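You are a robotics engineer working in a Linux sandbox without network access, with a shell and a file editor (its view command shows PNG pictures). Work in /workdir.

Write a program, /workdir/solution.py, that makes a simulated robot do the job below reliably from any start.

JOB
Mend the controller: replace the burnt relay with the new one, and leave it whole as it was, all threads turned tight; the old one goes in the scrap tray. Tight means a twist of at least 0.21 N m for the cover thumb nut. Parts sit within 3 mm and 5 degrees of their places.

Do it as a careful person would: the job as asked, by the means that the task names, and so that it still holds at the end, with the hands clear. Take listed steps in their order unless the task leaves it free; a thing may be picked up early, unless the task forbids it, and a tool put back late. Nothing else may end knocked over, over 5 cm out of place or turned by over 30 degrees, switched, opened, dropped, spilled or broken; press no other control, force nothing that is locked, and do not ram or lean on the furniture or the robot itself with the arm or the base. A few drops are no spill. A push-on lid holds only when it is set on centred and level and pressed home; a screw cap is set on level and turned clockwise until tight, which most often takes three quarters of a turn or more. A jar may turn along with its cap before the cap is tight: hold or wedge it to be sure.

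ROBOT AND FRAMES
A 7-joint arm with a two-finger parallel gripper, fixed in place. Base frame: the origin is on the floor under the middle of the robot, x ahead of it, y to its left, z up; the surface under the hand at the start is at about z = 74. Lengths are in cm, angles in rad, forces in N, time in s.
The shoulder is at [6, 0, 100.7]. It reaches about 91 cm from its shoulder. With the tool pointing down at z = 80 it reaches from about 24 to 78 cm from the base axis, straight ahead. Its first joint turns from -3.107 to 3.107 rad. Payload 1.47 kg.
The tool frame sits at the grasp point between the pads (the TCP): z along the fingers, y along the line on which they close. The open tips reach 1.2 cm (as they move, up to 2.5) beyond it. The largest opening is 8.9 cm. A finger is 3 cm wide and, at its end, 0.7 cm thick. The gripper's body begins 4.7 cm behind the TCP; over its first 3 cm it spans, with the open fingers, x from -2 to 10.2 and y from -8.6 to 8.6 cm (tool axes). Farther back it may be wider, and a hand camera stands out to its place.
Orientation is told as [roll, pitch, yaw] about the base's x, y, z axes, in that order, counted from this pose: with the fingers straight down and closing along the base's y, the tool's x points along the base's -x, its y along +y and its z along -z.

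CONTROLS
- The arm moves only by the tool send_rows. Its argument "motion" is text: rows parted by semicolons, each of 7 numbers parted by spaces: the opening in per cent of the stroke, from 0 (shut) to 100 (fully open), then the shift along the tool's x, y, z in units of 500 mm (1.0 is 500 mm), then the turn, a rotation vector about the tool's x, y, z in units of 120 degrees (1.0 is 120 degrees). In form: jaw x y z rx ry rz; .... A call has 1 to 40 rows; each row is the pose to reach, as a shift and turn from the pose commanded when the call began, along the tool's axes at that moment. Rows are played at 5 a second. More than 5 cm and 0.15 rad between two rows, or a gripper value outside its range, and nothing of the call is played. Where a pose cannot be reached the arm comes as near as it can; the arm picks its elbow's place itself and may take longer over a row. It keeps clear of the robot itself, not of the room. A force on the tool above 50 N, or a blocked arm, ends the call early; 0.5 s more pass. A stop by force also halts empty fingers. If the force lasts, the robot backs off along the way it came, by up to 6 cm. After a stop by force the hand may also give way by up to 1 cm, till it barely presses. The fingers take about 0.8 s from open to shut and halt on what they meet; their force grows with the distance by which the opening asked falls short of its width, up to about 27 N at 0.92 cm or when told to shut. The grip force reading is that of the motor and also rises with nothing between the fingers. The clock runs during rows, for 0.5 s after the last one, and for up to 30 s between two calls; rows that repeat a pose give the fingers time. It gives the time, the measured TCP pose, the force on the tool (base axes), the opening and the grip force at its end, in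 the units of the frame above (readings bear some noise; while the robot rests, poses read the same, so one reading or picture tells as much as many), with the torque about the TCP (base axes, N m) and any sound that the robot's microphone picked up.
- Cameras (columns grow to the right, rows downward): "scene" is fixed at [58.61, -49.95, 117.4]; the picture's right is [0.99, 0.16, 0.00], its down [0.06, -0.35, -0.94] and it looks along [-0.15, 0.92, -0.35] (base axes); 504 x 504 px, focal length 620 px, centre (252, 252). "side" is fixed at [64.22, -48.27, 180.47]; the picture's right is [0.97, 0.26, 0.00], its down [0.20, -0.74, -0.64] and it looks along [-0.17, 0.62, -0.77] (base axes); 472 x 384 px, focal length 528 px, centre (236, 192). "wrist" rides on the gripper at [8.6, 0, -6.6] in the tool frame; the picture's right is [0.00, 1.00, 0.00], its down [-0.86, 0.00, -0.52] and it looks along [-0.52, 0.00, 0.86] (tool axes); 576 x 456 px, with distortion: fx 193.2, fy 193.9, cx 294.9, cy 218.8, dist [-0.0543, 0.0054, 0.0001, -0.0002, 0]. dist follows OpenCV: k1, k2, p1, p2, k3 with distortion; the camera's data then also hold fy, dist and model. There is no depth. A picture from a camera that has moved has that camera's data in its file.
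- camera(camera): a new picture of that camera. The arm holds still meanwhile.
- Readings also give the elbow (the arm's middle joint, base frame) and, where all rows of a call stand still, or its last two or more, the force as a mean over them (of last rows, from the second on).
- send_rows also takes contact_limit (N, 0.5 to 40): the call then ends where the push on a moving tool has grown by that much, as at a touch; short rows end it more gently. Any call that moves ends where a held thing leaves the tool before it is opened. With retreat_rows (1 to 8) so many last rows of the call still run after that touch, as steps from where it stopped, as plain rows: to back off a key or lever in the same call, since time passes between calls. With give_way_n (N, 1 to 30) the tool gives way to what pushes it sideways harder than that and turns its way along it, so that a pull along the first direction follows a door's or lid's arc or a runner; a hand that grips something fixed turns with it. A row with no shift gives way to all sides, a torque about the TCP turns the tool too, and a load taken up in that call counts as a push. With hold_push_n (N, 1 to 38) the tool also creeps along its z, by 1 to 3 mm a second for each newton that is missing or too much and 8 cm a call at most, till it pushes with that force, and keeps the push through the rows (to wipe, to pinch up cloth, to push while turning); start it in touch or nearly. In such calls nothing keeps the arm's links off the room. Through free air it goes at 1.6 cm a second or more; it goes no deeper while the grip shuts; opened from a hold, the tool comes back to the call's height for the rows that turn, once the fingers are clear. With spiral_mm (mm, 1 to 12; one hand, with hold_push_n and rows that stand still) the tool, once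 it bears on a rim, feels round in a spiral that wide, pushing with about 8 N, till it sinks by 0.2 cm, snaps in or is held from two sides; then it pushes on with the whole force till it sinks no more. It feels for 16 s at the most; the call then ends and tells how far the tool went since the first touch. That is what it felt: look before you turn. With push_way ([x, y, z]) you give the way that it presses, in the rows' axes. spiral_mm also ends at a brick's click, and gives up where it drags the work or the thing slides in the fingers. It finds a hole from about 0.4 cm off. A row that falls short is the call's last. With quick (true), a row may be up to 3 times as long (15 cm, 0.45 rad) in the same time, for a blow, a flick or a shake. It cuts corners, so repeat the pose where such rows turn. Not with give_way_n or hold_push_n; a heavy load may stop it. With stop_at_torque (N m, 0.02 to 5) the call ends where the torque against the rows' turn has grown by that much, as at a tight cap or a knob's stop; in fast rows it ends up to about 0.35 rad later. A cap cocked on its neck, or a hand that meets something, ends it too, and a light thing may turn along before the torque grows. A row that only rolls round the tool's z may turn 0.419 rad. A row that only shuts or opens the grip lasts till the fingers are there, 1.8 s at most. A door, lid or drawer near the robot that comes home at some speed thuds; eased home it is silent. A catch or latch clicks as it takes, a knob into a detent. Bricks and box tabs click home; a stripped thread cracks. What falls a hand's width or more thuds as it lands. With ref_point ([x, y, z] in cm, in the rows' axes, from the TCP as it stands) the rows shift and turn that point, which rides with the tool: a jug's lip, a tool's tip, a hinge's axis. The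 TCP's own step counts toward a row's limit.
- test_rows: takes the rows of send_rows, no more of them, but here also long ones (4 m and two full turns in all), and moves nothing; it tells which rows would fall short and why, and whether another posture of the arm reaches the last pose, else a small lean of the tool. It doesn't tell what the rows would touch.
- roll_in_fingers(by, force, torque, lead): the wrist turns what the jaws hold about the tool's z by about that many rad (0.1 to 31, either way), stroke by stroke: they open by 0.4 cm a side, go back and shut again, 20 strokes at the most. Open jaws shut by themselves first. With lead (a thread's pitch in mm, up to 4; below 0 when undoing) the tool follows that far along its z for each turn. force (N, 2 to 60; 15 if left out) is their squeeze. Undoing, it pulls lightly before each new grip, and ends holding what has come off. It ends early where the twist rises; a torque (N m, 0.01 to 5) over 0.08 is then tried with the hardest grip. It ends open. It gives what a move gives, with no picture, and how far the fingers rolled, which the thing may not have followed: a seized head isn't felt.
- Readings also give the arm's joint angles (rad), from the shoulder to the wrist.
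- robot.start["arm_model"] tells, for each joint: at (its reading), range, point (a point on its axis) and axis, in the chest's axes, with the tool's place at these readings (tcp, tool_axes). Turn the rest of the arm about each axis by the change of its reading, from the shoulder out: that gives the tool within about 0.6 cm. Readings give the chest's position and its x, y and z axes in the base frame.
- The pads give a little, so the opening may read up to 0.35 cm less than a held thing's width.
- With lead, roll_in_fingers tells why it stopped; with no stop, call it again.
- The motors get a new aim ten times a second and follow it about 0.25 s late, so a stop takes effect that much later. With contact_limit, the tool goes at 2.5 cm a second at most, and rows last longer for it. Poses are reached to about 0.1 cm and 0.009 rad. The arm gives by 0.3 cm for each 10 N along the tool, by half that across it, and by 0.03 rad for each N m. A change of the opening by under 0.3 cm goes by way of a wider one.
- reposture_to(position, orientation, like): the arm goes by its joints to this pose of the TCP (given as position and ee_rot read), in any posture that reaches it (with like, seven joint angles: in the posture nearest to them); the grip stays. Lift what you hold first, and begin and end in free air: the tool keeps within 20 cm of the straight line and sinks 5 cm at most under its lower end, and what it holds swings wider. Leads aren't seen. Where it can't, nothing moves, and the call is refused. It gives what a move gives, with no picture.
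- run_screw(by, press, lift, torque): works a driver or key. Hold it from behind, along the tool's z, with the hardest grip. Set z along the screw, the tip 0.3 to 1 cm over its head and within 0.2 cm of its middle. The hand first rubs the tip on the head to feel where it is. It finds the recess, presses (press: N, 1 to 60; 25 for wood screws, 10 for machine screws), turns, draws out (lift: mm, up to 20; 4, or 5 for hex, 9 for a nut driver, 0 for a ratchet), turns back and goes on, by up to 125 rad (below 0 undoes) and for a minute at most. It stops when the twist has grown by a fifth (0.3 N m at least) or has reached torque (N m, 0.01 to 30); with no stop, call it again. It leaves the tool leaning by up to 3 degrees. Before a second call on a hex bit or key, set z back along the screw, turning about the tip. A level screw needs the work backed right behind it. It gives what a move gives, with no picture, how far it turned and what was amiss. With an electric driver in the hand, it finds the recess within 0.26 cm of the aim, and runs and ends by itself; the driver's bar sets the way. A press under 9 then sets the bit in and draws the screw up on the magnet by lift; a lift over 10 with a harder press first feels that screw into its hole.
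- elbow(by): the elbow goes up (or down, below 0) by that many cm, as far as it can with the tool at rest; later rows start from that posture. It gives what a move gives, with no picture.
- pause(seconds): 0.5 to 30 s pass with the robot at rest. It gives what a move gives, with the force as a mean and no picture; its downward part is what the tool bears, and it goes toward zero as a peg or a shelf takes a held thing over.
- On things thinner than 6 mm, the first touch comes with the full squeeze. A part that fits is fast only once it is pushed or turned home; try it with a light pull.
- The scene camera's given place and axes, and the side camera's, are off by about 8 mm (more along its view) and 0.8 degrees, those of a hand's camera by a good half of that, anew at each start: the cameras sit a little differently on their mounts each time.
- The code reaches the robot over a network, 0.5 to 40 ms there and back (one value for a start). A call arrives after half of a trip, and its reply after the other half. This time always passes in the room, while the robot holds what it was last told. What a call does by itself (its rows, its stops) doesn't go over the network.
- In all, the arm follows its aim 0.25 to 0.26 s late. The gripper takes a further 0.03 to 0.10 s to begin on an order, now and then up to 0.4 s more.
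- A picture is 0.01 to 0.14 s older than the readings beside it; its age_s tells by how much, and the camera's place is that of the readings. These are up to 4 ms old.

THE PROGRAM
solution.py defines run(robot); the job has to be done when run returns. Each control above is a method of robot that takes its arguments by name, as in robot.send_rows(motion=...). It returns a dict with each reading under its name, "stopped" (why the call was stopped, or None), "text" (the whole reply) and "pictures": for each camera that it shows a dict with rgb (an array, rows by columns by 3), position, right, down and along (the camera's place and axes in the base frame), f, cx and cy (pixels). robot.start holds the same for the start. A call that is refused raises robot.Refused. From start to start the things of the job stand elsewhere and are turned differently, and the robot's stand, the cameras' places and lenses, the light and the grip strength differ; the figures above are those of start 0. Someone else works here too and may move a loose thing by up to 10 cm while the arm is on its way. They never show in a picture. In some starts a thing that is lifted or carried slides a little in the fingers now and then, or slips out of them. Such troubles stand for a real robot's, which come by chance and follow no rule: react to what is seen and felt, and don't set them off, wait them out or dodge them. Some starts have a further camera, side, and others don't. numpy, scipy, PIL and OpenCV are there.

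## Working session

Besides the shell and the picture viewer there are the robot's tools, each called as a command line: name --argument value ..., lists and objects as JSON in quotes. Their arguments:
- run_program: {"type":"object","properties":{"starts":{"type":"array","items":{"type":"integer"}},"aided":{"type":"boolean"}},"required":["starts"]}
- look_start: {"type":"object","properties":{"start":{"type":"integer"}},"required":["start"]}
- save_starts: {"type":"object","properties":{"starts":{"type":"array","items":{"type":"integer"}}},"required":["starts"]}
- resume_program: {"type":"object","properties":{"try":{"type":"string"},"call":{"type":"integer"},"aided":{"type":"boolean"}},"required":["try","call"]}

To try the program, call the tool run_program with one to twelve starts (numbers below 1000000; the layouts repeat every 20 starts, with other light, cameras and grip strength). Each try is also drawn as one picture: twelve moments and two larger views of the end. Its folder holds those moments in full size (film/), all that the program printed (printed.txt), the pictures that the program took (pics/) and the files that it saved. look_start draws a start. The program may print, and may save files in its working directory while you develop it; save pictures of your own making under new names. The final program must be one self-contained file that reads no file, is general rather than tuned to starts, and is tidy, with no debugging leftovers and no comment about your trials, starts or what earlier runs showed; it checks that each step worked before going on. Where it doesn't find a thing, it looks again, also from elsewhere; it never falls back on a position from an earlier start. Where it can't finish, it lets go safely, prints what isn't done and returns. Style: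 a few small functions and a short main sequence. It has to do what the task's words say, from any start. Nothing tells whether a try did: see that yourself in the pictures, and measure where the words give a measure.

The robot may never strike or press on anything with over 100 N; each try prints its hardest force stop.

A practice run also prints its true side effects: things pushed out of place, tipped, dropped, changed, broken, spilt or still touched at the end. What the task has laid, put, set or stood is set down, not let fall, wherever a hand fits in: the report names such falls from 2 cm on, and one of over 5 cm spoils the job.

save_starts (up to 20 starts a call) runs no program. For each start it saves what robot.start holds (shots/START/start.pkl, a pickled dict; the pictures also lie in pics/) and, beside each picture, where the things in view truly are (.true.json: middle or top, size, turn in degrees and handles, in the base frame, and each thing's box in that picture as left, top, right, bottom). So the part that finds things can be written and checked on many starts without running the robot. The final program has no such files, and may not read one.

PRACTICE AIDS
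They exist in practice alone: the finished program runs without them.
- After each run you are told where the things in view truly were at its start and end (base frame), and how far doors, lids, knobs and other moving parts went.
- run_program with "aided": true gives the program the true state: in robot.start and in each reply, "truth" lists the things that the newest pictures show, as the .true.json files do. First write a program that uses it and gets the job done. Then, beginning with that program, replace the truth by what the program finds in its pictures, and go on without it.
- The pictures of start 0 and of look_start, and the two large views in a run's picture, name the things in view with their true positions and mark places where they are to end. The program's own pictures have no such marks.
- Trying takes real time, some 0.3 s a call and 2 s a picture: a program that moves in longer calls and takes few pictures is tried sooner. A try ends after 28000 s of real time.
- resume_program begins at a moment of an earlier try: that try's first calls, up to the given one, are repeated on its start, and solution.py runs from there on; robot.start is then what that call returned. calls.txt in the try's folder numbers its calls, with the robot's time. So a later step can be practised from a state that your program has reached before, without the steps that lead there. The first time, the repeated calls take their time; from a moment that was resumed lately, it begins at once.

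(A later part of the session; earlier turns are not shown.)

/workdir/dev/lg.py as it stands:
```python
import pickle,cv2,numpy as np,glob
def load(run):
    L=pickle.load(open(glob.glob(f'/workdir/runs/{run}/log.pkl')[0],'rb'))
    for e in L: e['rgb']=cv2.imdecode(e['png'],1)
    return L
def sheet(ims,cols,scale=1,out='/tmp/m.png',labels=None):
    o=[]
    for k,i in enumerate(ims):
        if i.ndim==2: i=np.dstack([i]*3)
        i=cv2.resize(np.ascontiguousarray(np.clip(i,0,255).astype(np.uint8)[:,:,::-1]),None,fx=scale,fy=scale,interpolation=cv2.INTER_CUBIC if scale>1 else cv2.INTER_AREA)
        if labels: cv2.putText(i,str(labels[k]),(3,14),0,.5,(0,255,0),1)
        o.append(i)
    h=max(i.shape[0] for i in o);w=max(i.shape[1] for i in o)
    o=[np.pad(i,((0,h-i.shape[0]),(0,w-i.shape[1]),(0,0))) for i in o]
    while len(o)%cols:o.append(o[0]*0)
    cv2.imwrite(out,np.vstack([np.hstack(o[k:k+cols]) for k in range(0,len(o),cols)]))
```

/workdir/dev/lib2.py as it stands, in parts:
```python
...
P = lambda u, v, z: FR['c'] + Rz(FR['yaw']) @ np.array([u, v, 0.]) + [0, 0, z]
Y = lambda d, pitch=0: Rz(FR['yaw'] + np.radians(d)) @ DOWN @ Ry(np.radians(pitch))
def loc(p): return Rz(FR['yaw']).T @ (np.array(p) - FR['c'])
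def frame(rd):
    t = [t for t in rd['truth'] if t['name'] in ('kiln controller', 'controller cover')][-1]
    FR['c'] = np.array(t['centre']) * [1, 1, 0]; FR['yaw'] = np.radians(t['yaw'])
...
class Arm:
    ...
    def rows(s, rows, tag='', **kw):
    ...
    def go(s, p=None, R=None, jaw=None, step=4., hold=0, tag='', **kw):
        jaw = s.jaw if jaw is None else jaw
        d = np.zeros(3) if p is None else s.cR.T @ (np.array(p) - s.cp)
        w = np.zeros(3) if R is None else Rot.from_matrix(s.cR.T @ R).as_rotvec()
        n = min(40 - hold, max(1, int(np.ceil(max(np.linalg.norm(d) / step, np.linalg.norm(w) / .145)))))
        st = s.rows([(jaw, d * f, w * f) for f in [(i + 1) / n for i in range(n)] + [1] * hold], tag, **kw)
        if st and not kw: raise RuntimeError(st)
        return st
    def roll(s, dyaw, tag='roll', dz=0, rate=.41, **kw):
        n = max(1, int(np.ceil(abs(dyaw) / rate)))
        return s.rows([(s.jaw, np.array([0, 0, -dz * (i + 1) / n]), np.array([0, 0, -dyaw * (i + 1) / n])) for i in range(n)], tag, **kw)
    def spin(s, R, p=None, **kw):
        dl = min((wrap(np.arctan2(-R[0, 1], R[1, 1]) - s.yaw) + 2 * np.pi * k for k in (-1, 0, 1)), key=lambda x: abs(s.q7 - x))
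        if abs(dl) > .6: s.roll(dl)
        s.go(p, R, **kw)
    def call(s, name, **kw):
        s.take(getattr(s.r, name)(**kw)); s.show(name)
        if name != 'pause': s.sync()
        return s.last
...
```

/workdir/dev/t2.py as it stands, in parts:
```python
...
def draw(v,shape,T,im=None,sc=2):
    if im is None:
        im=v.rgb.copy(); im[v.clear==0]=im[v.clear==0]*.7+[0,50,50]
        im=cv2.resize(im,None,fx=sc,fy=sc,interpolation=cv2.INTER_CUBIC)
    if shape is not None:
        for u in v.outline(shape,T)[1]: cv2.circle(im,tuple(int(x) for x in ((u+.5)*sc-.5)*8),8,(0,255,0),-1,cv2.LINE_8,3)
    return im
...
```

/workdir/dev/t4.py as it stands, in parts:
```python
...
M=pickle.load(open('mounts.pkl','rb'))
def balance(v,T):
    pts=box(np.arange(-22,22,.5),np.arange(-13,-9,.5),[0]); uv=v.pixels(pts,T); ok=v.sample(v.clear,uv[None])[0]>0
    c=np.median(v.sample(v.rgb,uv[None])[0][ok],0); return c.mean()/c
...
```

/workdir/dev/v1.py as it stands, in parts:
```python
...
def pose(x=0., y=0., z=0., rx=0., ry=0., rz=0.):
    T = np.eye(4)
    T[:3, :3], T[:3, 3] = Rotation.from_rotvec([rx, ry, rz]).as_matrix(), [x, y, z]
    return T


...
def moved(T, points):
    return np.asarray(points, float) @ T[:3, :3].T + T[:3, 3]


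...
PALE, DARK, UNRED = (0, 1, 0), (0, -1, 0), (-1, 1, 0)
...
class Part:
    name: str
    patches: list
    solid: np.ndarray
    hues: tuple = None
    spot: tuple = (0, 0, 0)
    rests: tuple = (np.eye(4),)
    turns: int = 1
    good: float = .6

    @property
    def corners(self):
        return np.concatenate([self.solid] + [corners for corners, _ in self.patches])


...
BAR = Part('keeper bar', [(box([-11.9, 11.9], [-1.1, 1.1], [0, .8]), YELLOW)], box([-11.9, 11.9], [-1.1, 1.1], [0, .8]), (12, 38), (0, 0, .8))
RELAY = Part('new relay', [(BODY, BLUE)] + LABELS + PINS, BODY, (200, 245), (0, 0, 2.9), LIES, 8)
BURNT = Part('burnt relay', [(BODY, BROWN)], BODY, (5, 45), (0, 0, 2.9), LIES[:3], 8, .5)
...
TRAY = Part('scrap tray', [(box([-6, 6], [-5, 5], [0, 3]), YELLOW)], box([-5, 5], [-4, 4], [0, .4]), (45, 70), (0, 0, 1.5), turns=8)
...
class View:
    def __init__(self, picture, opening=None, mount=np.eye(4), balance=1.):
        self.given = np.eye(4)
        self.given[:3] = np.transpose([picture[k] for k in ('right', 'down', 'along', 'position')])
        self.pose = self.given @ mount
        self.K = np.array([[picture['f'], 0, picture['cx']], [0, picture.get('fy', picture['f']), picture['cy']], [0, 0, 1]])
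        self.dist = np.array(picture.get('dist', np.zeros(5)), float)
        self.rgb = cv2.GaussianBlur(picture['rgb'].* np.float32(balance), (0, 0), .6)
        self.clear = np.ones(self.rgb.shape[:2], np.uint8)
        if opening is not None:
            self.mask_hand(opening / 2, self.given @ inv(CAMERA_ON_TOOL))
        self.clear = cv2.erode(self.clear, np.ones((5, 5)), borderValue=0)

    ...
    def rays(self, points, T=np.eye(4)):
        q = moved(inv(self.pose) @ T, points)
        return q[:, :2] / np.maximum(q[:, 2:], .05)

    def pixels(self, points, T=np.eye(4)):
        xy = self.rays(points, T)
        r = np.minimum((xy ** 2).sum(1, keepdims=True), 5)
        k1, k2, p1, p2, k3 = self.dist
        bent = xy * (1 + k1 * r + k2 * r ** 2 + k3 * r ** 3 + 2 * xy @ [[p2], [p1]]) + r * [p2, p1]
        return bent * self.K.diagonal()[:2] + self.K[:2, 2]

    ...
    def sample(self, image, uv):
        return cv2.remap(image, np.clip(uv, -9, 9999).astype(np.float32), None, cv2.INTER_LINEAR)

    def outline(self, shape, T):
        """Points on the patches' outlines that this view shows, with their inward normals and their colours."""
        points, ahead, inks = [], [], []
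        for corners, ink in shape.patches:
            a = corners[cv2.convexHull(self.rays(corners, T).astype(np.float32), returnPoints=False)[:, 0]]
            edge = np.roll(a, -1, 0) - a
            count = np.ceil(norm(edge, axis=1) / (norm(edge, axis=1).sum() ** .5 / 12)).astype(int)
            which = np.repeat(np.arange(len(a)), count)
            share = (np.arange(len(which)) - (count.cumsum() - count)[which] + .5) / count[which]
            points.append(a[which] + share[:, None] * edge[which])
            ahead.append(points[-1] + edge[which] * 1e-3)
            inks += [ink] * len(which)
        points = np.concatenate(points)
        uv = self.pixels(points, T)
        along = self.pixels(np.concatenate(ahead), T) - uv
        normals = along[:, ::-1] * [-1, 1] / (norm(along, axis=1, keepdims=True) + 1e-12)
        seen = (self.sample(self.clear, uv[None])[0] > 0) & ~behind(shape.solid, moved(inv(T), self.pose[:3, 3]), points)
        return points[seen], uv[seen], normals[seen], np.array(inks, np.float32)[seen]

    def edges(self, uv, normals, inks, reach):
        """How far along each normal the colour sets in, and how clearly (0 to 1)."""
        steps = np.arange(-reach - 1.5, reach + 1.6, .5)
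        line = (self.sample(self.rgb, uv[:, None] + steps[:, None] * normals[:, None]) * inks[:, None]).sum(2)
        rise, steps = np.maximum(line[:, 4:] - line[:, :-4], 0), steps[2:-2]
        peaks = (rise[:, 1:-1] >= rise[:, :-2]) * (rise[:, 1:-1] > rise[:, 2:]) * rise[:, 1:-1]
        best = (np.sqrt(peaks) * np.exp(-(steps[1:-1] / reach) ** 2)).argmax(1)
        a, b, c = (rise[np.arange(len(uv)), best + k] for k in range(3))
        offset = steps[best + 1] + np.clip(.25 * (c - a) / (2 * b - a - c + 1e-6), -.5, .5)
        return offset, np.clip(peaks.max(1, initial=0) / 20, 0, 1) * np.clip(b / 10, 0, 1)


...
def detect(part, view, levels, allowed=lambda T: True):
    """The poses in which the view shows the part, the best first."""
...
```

```bash
cd /workdir/dev; sed -i "s/picture\['rgb'\]\.\* np.float32(balance)/np.float32(picture['rgb'] * balance)/" v1.py; export OMP_NUM_THREADS=1; time python3 t4.py nut nutc cover bar relay tray burnt closed
```

```text
nut nut_parked 24 good [0.67 0.74 0.82] false [0.33 0.46] err [0.07 0.19] yaw 0.0 t 0.3 10.0
nut cover_hover 12 good [0.66 0.81 0.84] false [0.27 0.47] err [0.06 0.2 ] yaw 0.0 t 0.3 9.0
nut spare_wide 11 good [0.   0.5  0.62] false [0.24 0.29] err [0.11 0.18] yaw 0.0 t 0.3 11.0
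nut nut2_hover 15 good [0.69 0.71 0.8 ] false [0.22 0.57] err [0.07 0.17] yaw 0.0 t 0.2 7.0
nut nut2_near 15 good [0.61 0.68 0.8 ] false [0.03 0.45] err [0.07 0.12] yaw 0.0 t 0.2 7.0
['2 32 spare_wide g0.00 f0.24 y0', '3 57 nut2_hover g0.83 f0.57 y0', '8 32 spare_wide g0.50 f0.26 y0']
nutc survey 48 good [0.45 0.63 0.72] false [0.13 0.37] err [0.08 0.3 ] yaw 0.0 t 0.2 7.0
nutc nut_hover 24 good [0.34 0.41 0.51] false [0.14 0.23] err [0.09 0.14] yaw 0.0 t 0.2 7.0
nutc nut_on 13 good [0.34 0.58 0.64] false [0.   0.42] err [0.07 0.11] yaw 0.0 t 0.3 16.0
['2 8 nut_hover g0.34 f0.23 y0', '4 4 nut_hover g0.45 f0.15 y0', '4 8 nut_hover g0.49 f0.14 y0', '5 8 nut_hover g0.48 f0.00 y0', '7 8 nut_hover g0.44 f0.14 y0', '8 1 survey g0.45 f0.00 y0', '8 4 nut_hover g0.34 f0.08 y0', '8 8 nut_hover g0.39 f0.08 y0', '8 64 nut_on g0.34 f0.00 y0', '11 8 nut_hover g0.48 f0.10 y0', '16 1 survey g0.49 f0.23 y0', '16 8 nut_hover g0.46 f0.15 y0']
cover cover_put 11 good [0.   0.   0.94] false [0.11 0.86] err [0.05 0.09] yaw 0.3 t 0.1 2.0
cover cover_parked 11 good [0.93 0.94 0.96] false [0.14 0.14] err [0.05 0.13] yaw 0.3 t 0.1 2.0
cover cover2_hover 9 good [0.92 0.94 0.95] false [0.14 0.14] err [0.07 0.15] yaw 0.4 t 0.1 2.0
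cover cover2_near 9 good [0.   0.73 0.97] false [0.11 0.97] err [0.05 0.13] yaw 0.3 t 0.1 2.0
cover cover2_grip 9 good [0.   0.   0.97] false [0.11 0.81] err [0.03 0.08] yaw 0.5 t 0.1 2.0
['3 51 cover2_near g0.00 f0.97 y0', '7 16 cover_put g0.00 f0.86 y0', '8 16 cover_put g0.00 f0.18 y0', '8 53 cover2_grip g0.00 f0.18 y0', '9 53 cover2_grip g0.00 f0.81 y0']
bar bar_parked 11 good [0.68 0.77 0.92] false [0. 0.] err [0.08 0.12] yaw 0.4 t 0.0 1.0
bar bar2_hover 9 good [0.7  0.78 0.93] false [0. 0.] err [0.08 0.17] yaw 0.4 t 0.0 1.0
bar bar2_near 9 good [0.   0.48 0.86] false [0.  0.9] err [0.05 0.11] yaw 0.4 t 0.0 2.0
bar bar2_grip 9 good [0. 0. 0.] false [0.8  0.91] err [0. 0.] yaw 0.0 t 0.0 1.0
bar cover2_hover 9 good [0. 0. 0.] false [0.   0.26] err [0. 0.] yaw 0.0 t 0.0 1.0
['0 45 bar2_grip g0.00 f0.90 y0', '2 45 bar2_grip g0.00 f0.49 y0', '3 45 bar2_grip g0.00 f0.79 y0', '5 45 bar2_grip g0.00 f0.91 y0', '7 45 bar2_grip g0.00 f0.85 y0', '8 45 bar2_grip g0.00 f0.67 y0', '9 45 bar2_grip g0.00 f0.80 y0', '11 45 bar2_grip g0.00 f0.73 y0', '13 44 bar2_near g0.00 f0.90 y0', '13 45 bar2_grip g0.00 f0.85 y0']
relay spare_wide 11 good [0.34 0.52 0.66] false [0.44 0.48] err [0.09 0.2 ] yaw 63.1 t 2.3 64.0
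relay spare_hover 22 good [0.   0.32 0.71] false [0.39 0.48] err [0.06 0.42] yaw 88.7 t 2.7 64.0
relay spare_near 11 good [0.46 0.47 0.68] false [0.37 0.47] err [0.06 0.2 ] yaw 1.9 t 1.8 64.0
relay spare_grip 10 good [0.27 0.28 0.41] false [0.23 0.4 ] err [0.1  0.16] yaw 1.4 t 1.2 32.0
['0 36 spare_grip g0.44 f0.38 y-0', '2 36 spare_grip g0.57 f0.17 y0', '3 36 spare_grip g0.33 f0.23 y1', '4 33 spare_hover g0.00 f0.48 y0', '4 34 spare_hover g0.60 f0.31 y1', '4 35 spare_near g0.60 f0.47 y-2', '5 33 spare_hover g0.32 f0.43 y87', '7 32 spare_wide g0.52 f0.36 y-1', '7 33 spare_hover g0.00 f0.42 y0', '7 36 spare_grip g0.55 f0.15 y0', '8 33 spare_hover g0.38 f0.44 y-89', '8 34 spare_hover g0.49 f0.35 y0', '8 35 spare_near g0.47 f0.29 y1', '8 36 spare_grip g0.28 f0.24 y1', '9 34 spare_hover g0.53 f0.30 y1', '9 35 spare_near g0.54 f0.30 y0', '9 36 spare_grip g0.33 f0.30 y-0', '11 36 spare_grip g0.37 f0.23 y-0', '13 32 spare_wide g0.34 f0.44 y-63', '13 34 spare_hover g0.50 f0.34 y-1', '13 35 spare_near g0.46 f0.34 y0', '13 36 spare_grip g0.27 f0.23 y0']
tray survey 48 good [0.   0.   0.63] false [0.58 0.9 ] err [0.1  0.55] yaw 1.2 t 0.6 24.0
tray nut_held 24 good [0. 0. 0.] false [0.3  0.64] err [0.   0.59] yaw 0.2 t 0.6 24.0
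tray tray 11 good [0.06 0.07 0.67] false [0.47 0.79] err [0.23 0.59] yaw 54.8 t 0.2 16.0
tray burnt_parked 11 good [0.64 0.65 0.73] false [0.4  0.44] err [0.24 0.54] yaw 0.8 t 0.6 24.0
['0 0 survey g0.85 f0.81 y0', '0 1 survey g0.00 f0.56 y0', '0 2 survey g0.80 f0.88 y-0', '0 5 nut_held g0.00 f0.60 y0', '0 9 nut_held g0.00 f0.16 y0', '0 29 tray g0.07 f0.74 y42', '2 0 survey g0.00 f0.82 y0', '2 1 survey g0.00 f0.56 y0', '2 3 survey g0.78 f0.62 y0', '2 5 nut_held g0.00 f0.64 y0', '2 9 nut_held g0.00 f0.13 y0', '2 29 tray g0.08 f0.75 y-48', '3 0 survey g0.85 f0.80 y1', '3 1 survey g0.00 f0.55 y0', '3 2 survey g0.80 f0.90 y0', '3 5 nut_held g0.00 f0.60 y0', '3 9 nut_held g0.00 f0.17 y0', '4 0 survey g0.83 f0.86 y0', '4 1 survey g0.00 f0.58 y0', '4 2 survey g0.75 f0.78 y0', '4 5 nut_held g0.00 f0.63 y0', '4 9 nut_held g0.00 f0.14 y0', '4 29 tray g0.06 f0.79 y55', '5 0 survey g0.00 f0.83 y0', '5 1 survey g0.00 f0.48 y0', '5 2 survey g0.00 f0.85 y0', '5 5 nut_held g0.00 f0.60 y0', '5 9 nut_held g0.00 f0.12 y0', '7 0 survey g0.00 f0.89 y0', '7 1 survey g0.00 f0.59 y0', '7 2 survey g0.00 f0.85 y0', '7 3 survey g0.89 f0.60 y-0', '7 5 nut_held g0.00 f0.62 y0', '7 9 nut_held g0.00 f0.14 y0', '8 0 survey g0.78 f0.85 y-0', '8 1 survey g0.00 f0.58 y0', '8 2 survey g0.77 f0.80 y0', '8 5 nut_held g0.00 f0.57 y0', '8 9 nut_held g0.00 f0.12 y0', '9 0 survey g0.81 f0.81 y0', '9 1 survey g0.00 f0.42 y0', '9 5 nut_held g0.00 f0.63 y0', '9 9 nut_held g0.00 f0.14 y0', '11 0 survey g0.00 f0.54 y0', '11 1 survey g0.53 f0.23 y1', '11 2 survey g0.44 f0.77 y1', '11 3 survey g0.00 f0.63 y0', '11 5 nut_held g0.00 f0.61 y0', '11 9 nut_held g0.00 f0.14 y0', '13 1 survey g0.46 f0.39 y-0', '13 2 survey g0.49 f0.44 y-1', '13 5 nut_held g0.00 f0.42 y0', '13 9 nut_held g0.00 f0.20 y0', '16 0 survey g0.78 f0.79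 y0', '16 1 survey g0.00 f0.56 y0', '16 5 nut_held g0.55 f0.40 y-0', '16 9 nut_held g0.00 f0.12 y0', '18 0 survey g0.00 f0.53 y0', '18 1 survey g0.50 f0.40 y-1', '18 2 survey g0.00 f0.59 y0', '18 5 nut_held g0.00 f0.58 y0', '18 9 nut_held g0.00 f0.13 y0']
burnt burnt_parked 11 good [0. 0. 0.] false [0.54 0.89] err [0.   0.58] yaw 999.0 t 3.1 161.0
burnt spare_wide 11 good [0. 0. 0.] false [0.66 0.82] err [0.   0.56] yaw 999.0 t 3.1 162.0
['0 31 burnt_parked g0.00 f0.50 y0', '0 32 spare_wide g0.12 f0.50 y999', '2 31 burnt_parked g0.00 f0.59 y0', '2 32 spare_wide g0.18 f0.58 y999', '3 31 burnt_parked g0.00 f0.54 y0', '3 32 spare_wide g0.00 f0.82 y0', '4 31 burnt_parked g0.00 f0.53 y0', '4 32 spare_wide g0.00 f0.79 y0', '5 31 burnt_parked g0.00 f0.51 y0', '5 32 spare_wide g0.00 f0.67 y0', '7 31 burnt_parked g0.00 f0.55 y0', '7 32 spare_wide g0.00 f0.78 y0', '8 31 burnt_parked g0.14 f0.52 y999', '8 32 spare_wide g0.00 f0.49 y0', '9 31 burnt_parked g0.00 f0.53 y0', '9 32 spare_wide g0.00 f0.66 y0', '11 31 burnt_parked g0.00 f0.77 y0', '11 32 spare_wide g0.00 f0.54 y0', '13 31 burnt_parked g0.00 f0.89 y0', '13 32 spare_wide g0.04 f0.75 y-79', '18 31 burnt_parked g0.00 f0.67 y0', '18 32 spare_wide g0.00 f0.41 y0']
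closed survey 48 good [0.91 0.94 0.97] false [0.16 0.3 ] err [0.05 0.27] yaw 0.4 t 0.2 8.0
[]
real	3m41.939s
user	3m40.246s
sys	0m2.100s
```

```bash
cd /workdir/dev; cat > t5.py <<'E'
from t4 import *
ims=[];lab=[]
def truthpose(t,h,dz):
    T=pose(*t['centre'],rz=np.radians(t['yaw']))@pose(z=-h+dz); return T
for s,idx in [(4,[33,35]),(7,[32,33]),(8,[33,34,35,36]),(13,[32,33,35,36]),(3,[33,36]),(18,[33,34,35]),(0,[33])]:
    L=load(f'009_start{s}'); mount,C=M[s]; bal=balance(View(L[0],L[0]['w'],mount),C); dz=C[2,3]-74
    for i in idx:
        e=L[i]; v=View(e,e['w'],mount,bal); t=min([t for t in e['truth'] if t['name']=='relay'],key=lambda t:t['centre'][2])
        T=truthpose(t,2.5,dz)
        if s==18: T=[f for f in detect(RELAY,v,[74+dz]) if norm(f[0][:3,3]-t['centre'])<4][0][0]
        T,sc,_=fit(RELAY,T,[v],FLAT,.2,rounds=3)
        u=v.pixels([t['centre']])[0].astype(int)*3
        ims.append(draw(v,RELAY,T,sc=3)[max(0,u[1]-140):u[1]+140,u[0]-140:u[0]+140]); lab.append(f'{s} {i} {sc:.2f}')
sheet(ims,6,1,labels=lab)
E
python3 t5.py
```

```text
(no output)
```

View /tmp/m.png

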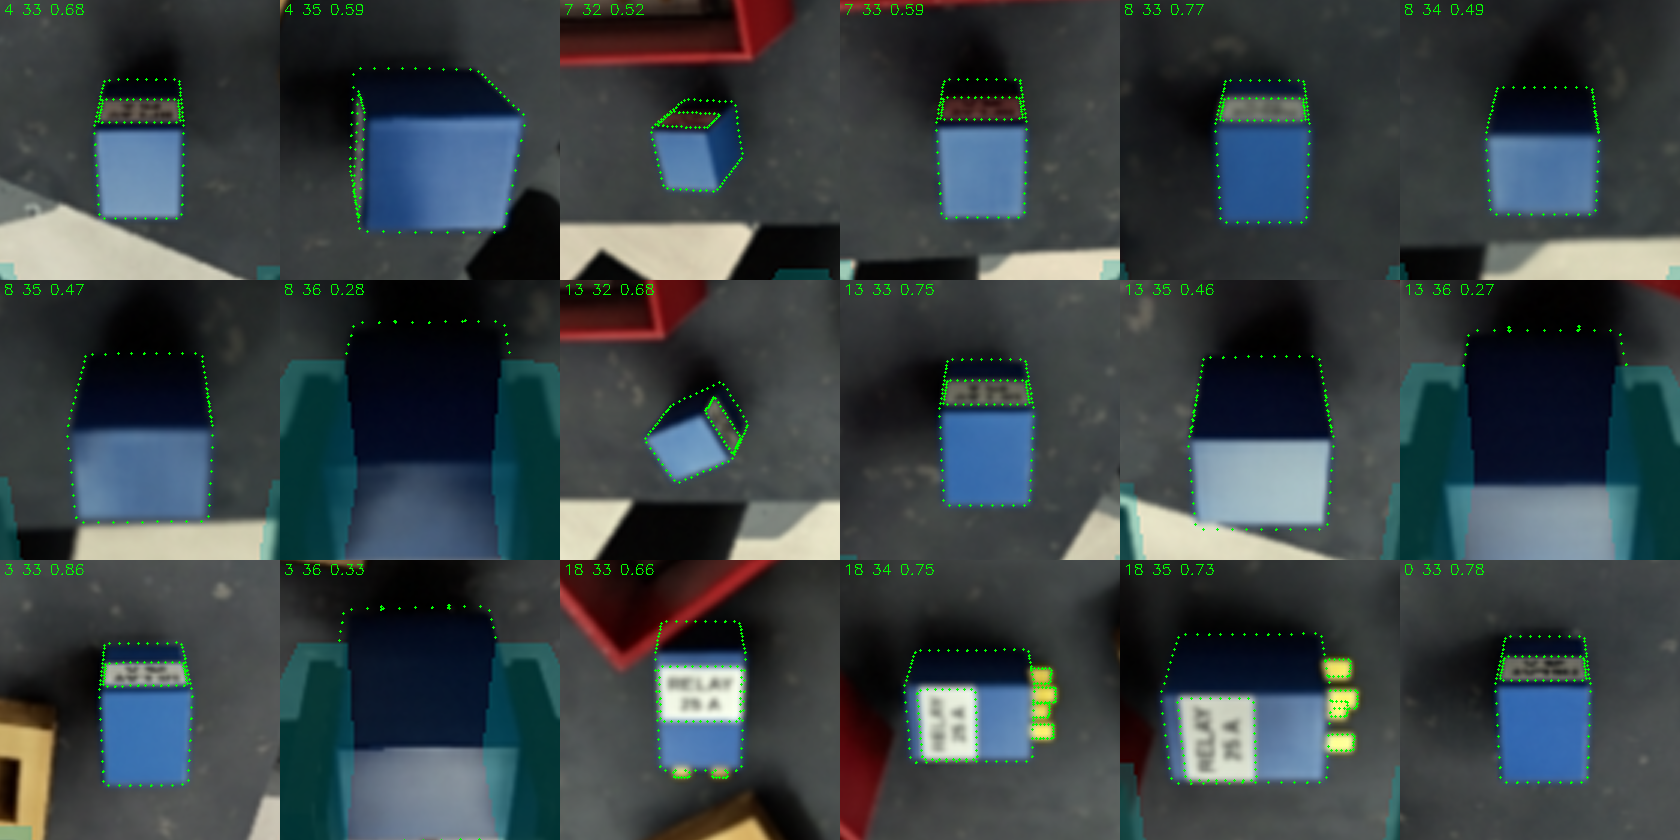

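```bash
cd /workdir/dev; python3 - <<'E'
s=open('v1.py').read()
s=s.replace("        self.clear = np.ones","        self.tones = 16 * np.sqrt(self.rgb + 4)\n        self.clear = np.ones")
s=s.replace("line = (self.sample(self.rgb,","line = (self.sample(self.tones,")
s=s.replace("""        for corners, ink in shape.patches:
            a = corners[cv2.convexHull(self.rays(corners, T).astype(np.float32), returnPoints=False)[:, 0]]
""","""        top = shape.solid[np.argsort(moved(T, shape.solid)[:, 2])[len(shape.solid) // 2:]]
        for corners, ink in shape.patches + [(top, PALE)] * shape.lit:
            flat = np.float32(self.rays(corners, T) * self.K[0, 0])
            ring = cv2.convexHull(flat, returnPoints=False)[:, 0]
            if points and cv2.contourArea(flat[ring]) < .7 * cv2.arcLength(flat[ring], True):
                continue
            a = corners[ring]
""")
s=s.replace("    good: float = .6\n","    good: float = .6\n    lit: bool = False\n").replace("LIES, 8)","LIES, 8, lit=True)")
s=s.replace("peaks.max(1, initial=0) / 20, 0, 1) * np.clip(b / 10, 0, 1)","b / 15, 0, 1)")
open('v1.py','w').write(s)
E
export OMP_NUM_THREADS=1; python3 t2.py & python3 t4.py relay; wait
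cat > t5.py <<'E'
from t4 import *
ims=[];lab=[]
for s,idx in [(0,[0,2,3,29,31,32]),(13,[0,2,29,31,32,4])]:
    L=load(f'009_start{s}'); mount,C=M[s]; bal=balance(View(L[0],L[0]['w'],mount),C); dz=C[2,3]-74
    for i in idx:
        e=L[i]; v=View(e,e['w'],mount,bal); t=[t for t in e['truth'] if t['name']=='scrap tray'][0]; c=t.get('top',t.get('centre'))
        T=pose(c[0],c[1],74+dz,rz=np.radians(t['yaw']))
        u=v.pixels([c])[0].astype(int)*2
        ims.append(draw(v,TRAY,T,sc=2)[max(0,u[1]-140):u[1]+140,max(0,u[0]-140):u[0]+140]); lab.append(f'{s} {i}')
    print(t)
sheet(ims,6,1,labels=lab)
E
python3 t5.py
```

```text
0 [-0.015 -0.066 -0.004  0.     0.     0.003] 0.82 [ 0.414 -0.276 -0.053  0.002  0.007 -0.003] 0.36
2 [-0.048 -0.032  0.088  0.     0.     0.001] 0.78 [-0.01  -0.012  0.135 -0.008 -0.004 -0.002] 0.39
3 [-0.059 -0.042  0.07   0.     0.     0.007] 0.83 [-0.567  0.017 -0.767 -0.003  0.003 -0.006] 0.29
4 [ 0.011  0.018 -0.005  0.     0.     0.001] 0.81 [ 0.403 -0.092 -1.132 -0.004  0.    -0.008] 0.29
5 [-0.035 -0.08  -0.046  0.     0.     0.002] 0.82 [ 0.403 -0.034 -0.142 -0.003  0.007  0.01 ] 0.29
7 [ 0.021 -0.015 -0.03   0.     0.     0.002] 0.81 [ 0.264  0.196 -0.855  0.    -0.004 -0.001] 0.36
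8 [ 0.028 -0.059 -0.011  0.     0.     0.003] 0.77 [ 0.373  0.322 -0.209  0.003  0.011 -0.009] 0.21
9 [-0.058 -0.052 -0.038  0.     0.    -0.003] 0.8 [-0.038  0.52   0.515 -0.004  0.002  0.004] 0.22
11 [ 0.026 -0.039 -0.031  0.     0.     0.001] 0.79 [-0.178  0.262 -0.073  0.004  0.005 -0.007] 0.22
13 [-0.041 -0.076  0.066  0.     0.    -0.002] 0.79 [-0.067 -0.399 -0.39   0.007 -0.006 -0.002] 0.44
16 [-0.112 -0.03  -0.008  0.     0.     0.003] 0.75 [ 0.586  0.364  0.68   0.008 -0.002 -0.009] 0.43
18 [ 0.06  -0.044  0.032  0.     0.     0.005] 0.77 [ 0.048 -0.033 -0.215 -0.003  0.008 -0.012] 0.34
relay spare_wide 11 good [0.64 0.7  0.8 ] false [0.51 0.61] err [0.09 0.37] yaw 999.0 t 3.4 64.0
relay spare_hover 22 good [0.65 0.69 0.79] false [0.47 0.65] err [0.07 0.52] yaw 999.0 t 4.2 64.0
relay spare_near 11 good [0.53 0.65 0.68] false [0.46 0.62] err [0.1  0.47] yaw 999.0 t 2.3 64.0
relay spare_grip 10 good [0.31 0.49 0.53] false [0.34 0.45] err [0.1  0.22] yaw 1.8 t 1.7 32.0
['2 32 spare_wide g0.81 f0.61 y1', '2 36 spare_grip g0.52 f0.00 y2', '3 32 spare_wide g0.80 f0.54 y999', '3 33 spare_hover g0.85 f0.65 y1', '3 36 spare_grip g0.53 f0.37 y0', '5 35 spare_near g0.68 f0.62 y-1', '7 36 spare_grip g0.56 f0.34 y0', '8 32 spare_wide g0.74 f0.48 y5', '8 33 spare_hover g0.72 f0.60 y1', '8 35 spare_near g0.67 f0.37 y999', '8 36 spare_grip g0.31 f0.37 y1', '9 33 spare_hover g0.84 f0.63 y1', '9 36 spare_grip g0.50 f0.32 y-0', '11 33 spare_hover g0.83 f0.63 y0', '11 34 spare_hover g0.79 f0.39 y999', '11 36 spare_grip g0.53 f0.33 y0', '13 34 spare_hover g0.77 f0.45 y999', '13 35 spare_near g0.53 f0.57 y-1', '13 36 spare_grip g0.51 f0.34 y1']
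{'name': 'scrap tray', 'top': [66.2, 25.5, 74.4], 'size': [10.8, 8.8], 'yaw': -45.0}
{'name': 'scrap tray', 'top': [62.6, 18.7, 74.4], 'size': [10.8, 8.8], 'yaw': -107.0}
```

View /tmp/m.png

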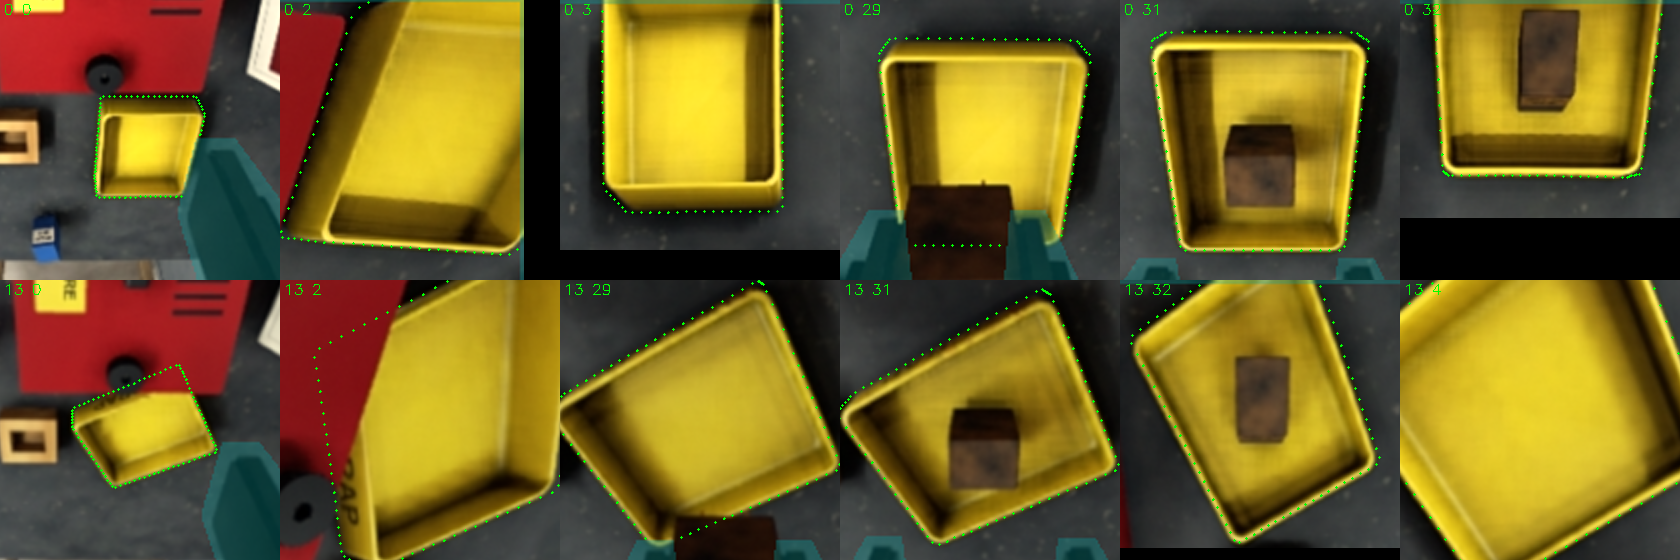

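```bash
cd /workdir; cat > dev/e7.py <<'E'
def run(robot):
    a = Arm(robot); frame(robot.start); show = a.show; a.show = lambda tag='': None
    def err(): return np.r_[loc(a.p) - loc(goal), Rot.from_matrix(a.R @ gR.T).as_rotvec() * 10]
    def watch(tag, n=4):
        o = [err()]
        for k in range(n): a.rows([(a.jaw, Z, Z)] * 2); o.append(err())
        print(tag, *o)
    def fix(tag, gain):
        o = []
        for k in range(4):
            w = Rot.from_matrix(a.R.T @ gR).as_rotvec()
            a.rows([(a.jaw, a.R.T @ (goal - a.p) * gain, w * gain)] * 3); a.cp, a.cR = goal.copy(), gR.copy(); o.append(err())
        print(tag, *o)
    print(np.round(a.last['joint angles'], 2), a.last['elbow'])
    try: a.call('elbow', by=20); print(np.round(a.last['joint angles'], 2), a.last['elbow'], a.last['t'], a.last['text'][-200:])
    except robot.Refused as e: print(e)
    for k, (goal, gR) in enumerate([(P(0, 0, 95), Y(0)), (P(-29, 0, 86), Y(0)), (P(10.8, 0, 90), Y(-180)), (P(25, -14, 84), Y(-90)), (P(-10, -14, 84), Y(0)), (P(0, 0, 90), Y(0))]):
        a.go(a.cp * [1, 1, 0] + [0, 0, max(a.cp[2], 92)])
        a.spin(gR, goal * [1, 1, 0] + [0, 0, 95]); a.go(goal + [0, 0, 2]); a.go(goal, step=.5, contact_limit=5)
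        if k % 2: watch('watch')
        fix('fix', [.5, .5, 1, 1, .7, .7][k]); watch('after', 2)
    a.roll(a.q7 - 2.5)
    for k in range(3):
        a.roll(5); print('roll', np.round(a.last['joint angles'], 2), loc(a.p)); a.roll(-5); print('back', np.round(a.last['joint angles'], 2), loc(a.p))
    t = a.last['t']; a.call('elbow', by=20); print(np.round(a.last['joint angles'], 2), a.last['elbow'], a.last['t'] - t, loc(a.p), a.last['text'][-200:])
    a.go(P(0, -15, 92)); a.go(P(0, -15, 93), contact_limit=3); print(a.last.keys()); print(robot.camera(camera='wrist').keys())
    print(robot.test_rows(motion='50 0 0 0.1 0 0 0; 50 1.2 0 0 0 0 0'))
E
cat dev/lib2.py dev/e7.py > solution.py
```

```text
(no output)
```

run_program --starts '[9,16]' --aided true

```text
start 9: the program crashed; ended at 11 s after 10 calls; force stops 0; side effects: none; picture: runs/010_start9/film.png
truly, at the start (base frame, cm): controller cover middle [37.2, 31.8, 82.7], turned -45.0 degrees; relay middle [32.3, 15.4, 76.5], turned 47.0 degrees; cover thumb nut middle [29.6, 39.5, 82.4], turned -45.0 degrees; cover thumb nut middle [44.8, 24.2, 82.4], turned -45.0 degrees; scrap tray top [59.1, 18.4, 74.4], turned -45.0 degrees; spares holder middle [47.8, 9.2, 75.1], turned -45.0 degrees; scrap tray middle [59.1, 18.4, 75.5], turned -45.0 degrees; kiln controller middle [37.2, 31.8, 78.2], turned -45.0 degrees
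truly, at the end (base frame, cm): controller cover middle [37.2, 31.8, 82.7], turned -45.0 degrees; relay middle [32.3, 15.4, 76.5], turned 47.0 degrees; cover thumb nut middle [29.6, 39.5, 82.4], turned -45.0 degrees; cover thumb nut middle [44.8, 24.2, 82.4], turned -45.0 degrees; scrap tray top [59.1, 18.4, 74.4], turned -45.0 degrees; kiln controller middle [37.2, 31.8, 78.2], turned -45.0 degrees; leaflet middle [53.0, 48.8, 87.3], turned -44.0 degrees; spares holder middle [47.8, 9.2, 75.1], turned -45.0 degrees; scrap tray middle [59.1, 18.4, 75.5], turned -45.0 degrees
[ 0.92 -0.32 -0.65  2.12 -0.2   1.29 -2.78] [5.46, -6.41, 129.55]
[ 0.49 -0.26 -0.27  2.13 -0.07  1.27 -2.9 ] [4.17, -2.4, 130.25] 1.2 73, 1.269, -2.896]
elbow: [4.17, -2.4, 130.25]
out of reach, approached as far as the arm can: row 1
chest position: [0.0, 0.01, 100.68]
chest axes: [[1.0, 0.0, 0.0], [0.0, 1.0, 0.0], [0.0, 0.0, 1.0]]
fix [0.01 0.02 0.08 0.   0.   0.  ] [-0.02  0.02 -0.02  0.    0.    0.  ] [-0.02  0.02 -0.01  0.    0.    0.  ] [-0.02  0.02 -0.01  0.    0.    0.  ]
Traceback (most recent call last):
  File "solution.py", line 98, in run
    fix('fix', [.5, .5, 1, 1, .7, .7][k]); watch('after', 2)
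                                           ~~~~~^^^^^^^^^^^^
  File "solution.py", line 83, in watch
    for k in range(n): a.rows([(a.jaw, Z, Z)] * 2); o.append(err())
                                       ^
NameError: name 'Z' is not defined

start 16: the program crashed; ended at 14 s after 10 calls; force stops 0; side effects: none; picture: runs/010_start16/film.png
truly, at the start (base frame, cm): controller cover middle [37.2, 31.8, 82.7], turned -45.0 degrees; relay middle [66.7, 10.2, 76.5], turned 111.0 degrees; cover thumb nut middle [29.6, 39.5, 82.4], turned -45.0 degrees; cover thumb nut middle [44.8, 24.2, 82.4], turned -45.0 degrees; scrap tray top [59.1, 18.4, 74.4], turned -45.0 degrees; spares holder middle [47.8, 9.2, 75.1], turned -45.0 degrees; scrap tray middle [59.1, 18.4, 75.5], turned -45.0 degrees; kiln controller middle [37.2, 31.8, 78.2], turned -45.0 degrees
truly, at the end (base frame, cm): controller cover middle [37.2, 31.8, 82.7], turned -45.0 degrees; relay middle [66.7, 10.2, 76.5], turned 111.0 degrees; cover thumb nut middle [29.6, 39.5, 82.4], turned -45.0 degrees; cover thumb nut middle [44.8, 24.2, 82.4], turned -45.0 degrees; scrap tray top [59.1, 18.4, 74.4], turned -45.0 degrees; kiln controller middle [37.2, 31.8, 78.2], turned -45.0 degrees; leaflet middle [59.5, 42.4, 87.3], turned -44.0 degrees; spares holder middle [47.8, 9.2, 75.1], turned -45.0 degrees; scrap tray middle [59.1, 18.4, 75.5], turned -45.0 degrees
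[ 1.44 -1.02 -0.83  2.16 -0.7   1.76 -2.38] [6.48, -23.62, 119.17]
[ 0.38 -0.52 -0.27  2.22 -0.13  1.43 -2.98] [-3.05, -5.1, 128.57] 1.7 4, 1.429, -2.983]
elbow: [-3.05, -5.1, 128.57]
out of reach, approached as far as the arm can: row 1
chest position: [0.01, 0.0, 100.69]
chest axes: [[1.0, 0.0, 0.0], [0.0, 1.0, 0.0], [0.0, 0.0, 1.0]]
fix [ 0.06 -0.01  0.03 -0.01 -0.01  0.02] [ 0.07 -0.   -0.06 -0.01 -0.01  0.02] [-0.01  0.1   0.01 -0.01 -0.01 -0.07] [ 0.05  0.01 -0.03  0.07  0.    0.01]
Traceback (most recent call last):
  File "solution.py", line 98, in run
    fix('fix', [.5, .5, 1, 1, .7, .7][k]); watch('after', 2)
                                           ~~~~~^^^^^^^^^^^^
  File "solution.py", line 83, in watch
    for k in range(n): a.rows([(a.jaw, Z, Z)] * 2); o.append(err())
                                       ^
NameError: name 'Z' is not defined
```

```bash
cd /workdir; (cat dev/lib2.py; echo "Z = np.zeros(3)"; cat dev/e7.py) > solution.py
```

```text
(no output)
```

run_program --starts '[9,16]' --aided true

```text
start 9: the program ran to its end; ended at 112 s after 89 calls; force stops 0; side effects: none; picture: runs/011_start9/film.png
truly, at the start (base frame, cm): controller cover middle [37.2, 31.8, 82.7], turned -45.0 degrees; relay middle [32.3, 15.4, 76.5], turned 47.0 degrees; cover thumb nut middle [29.6, 39.5, 82.4], turned -45.0 degrees; cover thumb nut middle [44.8, 24.2, 82.4], turned -45.0 degrees; scrap tray top [59.1, 18.4, 74.4], turned -45.0 degrees; spares holder middle [47.8, 9.2, 75.1], turned -45.0 degrees; scrap tray middle [59.1, 18.4, 75.5], turned -45.0 degrees; kiln controller middle [37.2, 31.8, 78.2], turned -45.0 degrees
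truly, at the end (base frame, cm): controller cover middle [37.2, 31.8, 82.7], turned -45.0 degrees; relay middle [32.3, 15.4, 76.5], turned 47.0 degrees; cover thumb nut middle [29.6, 39.5, 82.4], turned -45.0 degrees; cover thumb nut middle [44.8, 24.2, 82.4], turned -45.0 degrees; scrap tray top [59.1, 18.4, 74.4], turned -45.0 degrees; kiln controller middle [37.2, 31.8, 78.2], turned -45.0 degrees; spares holder middle [47.8, 9.2, 75.1], turned -45.0 degrees; scrap tray middle [59.1, 18.4, 75.5], turned -45.0 degrees; leaflet middle [53.0, 48.8, 87.3], turned -44.0 degrees
.06  0.06  0.05 -0.05 -0.06] [-0.03 -0.01  0.05 -0.07 -0.    0.03] [ 0.11  0.04 -0.07  0.01  0.04  0.03]
after [ 0.11  0.04 -0.07  0.01  0.04  0.03] [ 0.11  0.04 -0.06  0.03  0.03  0.03] [ 0.11  0.04 -0.06  0.03  0.03  0.03]
roll [ 0.7   0.    0.1   2.24  0.    0.89 -2.5 ] [ 0.06 -0.06 89.91]
back [0.64 0.   0.15 2.24 0.   0.9  2.52] [-0.01 -0.04 89.95]
roll [ 0.58  0.    0.21  2.24  0.    0.9  -2.49] [ 0.02 -0.02 89.97]
back [0.55 0.   0.24 2.24 0.   0.89 2.51] [ 0.08 -0.07 89.94]
roll [ 0.52  0.    0.27  2.24  0.    0.9  -2.5 ] [ 0.03 -0.04 90.08]
back [ 0.5   0.    0.29  2.24 -0.    0.9   2.52] [-0.01 -0.01 89.98]
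[ 0.5   0.    0.29  2.24 -0.    0.9   2.51] [9.88, 3.74, 130.01] 0.7999999999999972 [-0.01 -0.01 89.98] 002, 0.897, 2.513]
elbow: [9.88, 3.74, 130.01]
out of reach, approached as far as the arm can: row 1
chest position: [0.0, 0.01, 100.68]
chest axes: [[1.0, 0.0, 0.0], [0.0, 1.0, 0.0], [0.0, 0.0, 1.0]]
dict_keys(['stopped', 'text', 't', 'position', 'ee_rot', 'ft_force', 'moment', 'gripper_width', 'finger_force', 'joint angles', 'elbow', "joints allow a turn about the tool's z of", 'chest position', 'chest axes', 'truth', 'pictures'])
dict_keys(['stopped', 'text', 'taken', 'truth', 'pictures'])
{'stopped': None, 'text': 'every row is in reach', 'every row is in reach': '', 'truth': [{'name': 'controller cover', 'centre': [37.2, 31.8, 82.7], 'size': [26.0, 16.0, 2.7], 'yaw': -45.0, 'tilt': 0, 'foot_top_z': [81.4, 84.1]}, {'name': 'relay', 'centre': [32.3, 15.4, 76.5], 'size': [2.8, 3.4, 5.0], 'yaw': 47.0, 'tilt': 0, 'foot_top_z': [74.0, 79.0]}, {'name': 'cover thumb nut', 'centre': [29.6, 39.5, 82.4], 'size': [2.8, 2.8, 1.4], 'yaw': -45.0, 'tilt': 0, 'foot_top_z': [81.7, 83.1]}, {'name': 'cover thumb nut', 'centre': [44.8, 24.2, 82.4], 'size': [2.8, 2.8, 1.4], 'yaw': -45.0, 'tilt': 0, 'foot_top_z': [81.7, 83.1]}, {'name': 'scrap tray', 'top': [59.1, 18.4, 74.4], 'size': [10.8, 8.8], 'yaw': -45.0}, {'name': 'kiln controller', 'centre': [37.2, 31.8, 78.2], 'size': [26.0, 16.0, 8.4], 'yaw': -45.0, 'tilt': 0, 'foot_top_z': [74.0, 82.4]}, {'name': 'spares holder', 'centre': [47.8, 9.2, 75.1], 'size': [6.0, 6.0, 2.2], 'yaw': -45.0, 'tilt': 0, 'foot_top_z': [74.0, 76.2]}, {'name': 'scrap tray', 'centre': [59.1, 18.4, 75.5], 'size': [12.0, 10.0, 3.0], 'yaw': -45.0, 'tilt': 0, 'foot_top_z': [74.0, 77.0]}, {'name': 'leaflet', 'centre': [53.0, 48.8, 87.3], 'size': [42.0, 19.3, 26.5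], 'yaw': -44.0, 'tilt': 0, 'foot_top_z': [74.0, 100.5]}], 'pictures': {}}

start 16: the program ran to its end; ended at 116 s after 89 calls; force stops 0; side effects: none; picture: runs/011_start16/film.png
truly, at the start (base frame, cm): controller cover middle [37.2, 31.8, 82.7], turned -45.0 degrees; relay middle [66.7, 10.2, 76.5], turned 111.0 degrees; cover thumb nut middle [29.6, 39.5, 82.4], turned -45.0 degrees; cover thumb nut middle [44.8, 24.2, 82.4], turned -45.0 degrees; scrap tray top [59.1, 18.4, 74.4], turned -45.0 degrees; spares holder middle [47.8, 9.2, 75.1], turned -45.0 degrees; scrap tray middle [59.1, 18.4, 75.5], turned -45.0 degrees; kiln controller middle [37.2, 31.8, 78.2], turned -45.0 degrees
truly, at the end (base frame, cm): controller cover middle [37.2, 31.8, 82.7], turned -45.0 degrees; relay middle [66.7, 10.2, 76.5], turned 111.0 degrees; cover thumb nut middle [29.6, 39.5, 82.4], turned -45.0 degrees; cover thumb nut middle [44.8, 24.2, 82.4], turned -45.0 degrees; scrap tray top [59.1, 18.4, 74.4], turned -45.0 degrees; kiln controller middle [37.2, 31.8, 78.2], turned -45.0 degrees; spares holder middle [47.8, 9.2, 75.1], turned -45.0 degrees; scrap tray middle [59.1, 18.4, 75.5], turned -45.0 degrees; leaflet middle [59.5, 42.4, 87.3], turned -44.0 degrees
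.  ] [ 0.02  0.04  0.04 -0.02  0.04  0.  ] [-0.04 -0.04 -0.04 -0.01 -0.04 -0.01] [ 0.1  -0.03 -0.05 -0.01 -0.04 -0.01]
after [ 0.1  -0.03 -0.05 -0.01 -0.04 -0.01] [ 0.1  -0.03 -0.05 -0.01 -0.04 -0.01] [ 0.1  -0.03 -0.05 -0.01 -0.04 -0.01]
roll [ 0.68 -0.    0.11  2.24  0.    0.89 -2.51] [ 0.12  0.05 90.12]
back [0.62 0.   0.17 2.24 0.   0.89 2.5 ] [ 0.06  0.   89.99]
roll [ 0.57 -0.    0.22  2.25  0.    0.89 -2.51] [ 0.11 -0.04 89.93]
back [0.54 0.   0.26 2.24 0.   0.9  2.5 ] [ 0.13 -0.06 90.03]
roll [ 0.5   0.    0.29  2.24  0.    0.9  -2.51] [ 0.08 -0.04 90.05]
back [0.48 0.   0.31 2.24 0.   0.89 2.5 ] [ 0.08  0.01 90.03]
[0.48 0.   0.31 2.24 0.   0.89 2.5 ] [9.82, 4.0, 129.95] 0.9000000000000057 [ 0.08  0.01 90.02]  0.0, 0.894, 2.496]
elbow: [9.82, 4.0, 129.95]
out of reach, approached as far as the arm can: row 1
chest position: [0.01, 0.0, 100.69]
chest axes: [[1.0, 0.0, 0.0], [0.0, 1.0, 0.0], [0.0, 0.0, 1.0]]
dict_keys(['stopped', 'text', 't', 'position', 'ee_rot', 'ft_force', 'moment', 'gripper_width', 'finger_force', 'joint angles', 'elbow', "joints allow a turn about the tool's z of", 'chest position', 'chest axes', 'truth', 'pictures'])
dict_keys(['stopped', 'text', 'taken', 'truth', 'pictures'])
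{'stopped': None, 'text': 'every row is in reach', 'every row is in reach': '', 'truth': [{'name': 'controller cover', 'centre': [37.2, 31.8, 82.7], 'size': [26.0, 16.0, 2.7], 'yaw': -45.0, 'tilt': 0, 'foot_top_z': [81.4, 84.1]}, {'name': 'relay', 'centre': [66.7, 10.2, 76.5], 'size': [2.8, 3.4, 5.0], 'yaw': 111.0, 'tilt': 0, 'foot_top_z': [74.0, 79.0]}, {'name': 'cover thumb nut', 'centre': [29.6, 39.5, 82.4], 'size': [2.8, 2.8, 1.4], 'yaw': -45.0, 'tilt': 0, 'foot_top_z': [81.7, 83.1]}, {'name': 'cover thumb nut', 'centre': [44.8, 24.2, 82.4], 'size': [2.8, 2.8, 1.4], 'yaw': -45.0, 'tilt': 0, 'foot_top_z': [81.7, 83.1]}, {'name': 'scrap tray', 'top': [59.1, 18.4, 74.4], 'size': [10.8, 8.8], 'yaw': -45.0}, {'name': 'kiln controller', 'centre': [37.2, 31.8, 78.2], 'size': [26.0, 16.0, 8.4], 'yaw': -45.0, 'tilt': 0, 'foot_top_z': [74.0, 82.4]}, {'name': 'spares holder', 'centre': [47.8, 9.2, 75.1], 'size': [6.0, 6.0, 2.2], 'yaw': -45.0, 'tilt': 0, 'foot_top_z': [74.0, 76.2]}, {'name': 'scrap tray', 'centre': [59.1, 18.4, 75.5], 'size': [12.0, 10.0, 3.0], 'yaw': -45.0, 'tilt': 0, 'foot_top_z': [74.0, 77.0]}, {'name': 'leaflet', 'centre': [59.5, 42.4, 87.3], 'size': [42.0, 19.3, 26.5], 'yaw': -44.0, 'tilt': 0, 'foot_top_z': [74.0, 100.5]}], 'pictures': {}}
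```

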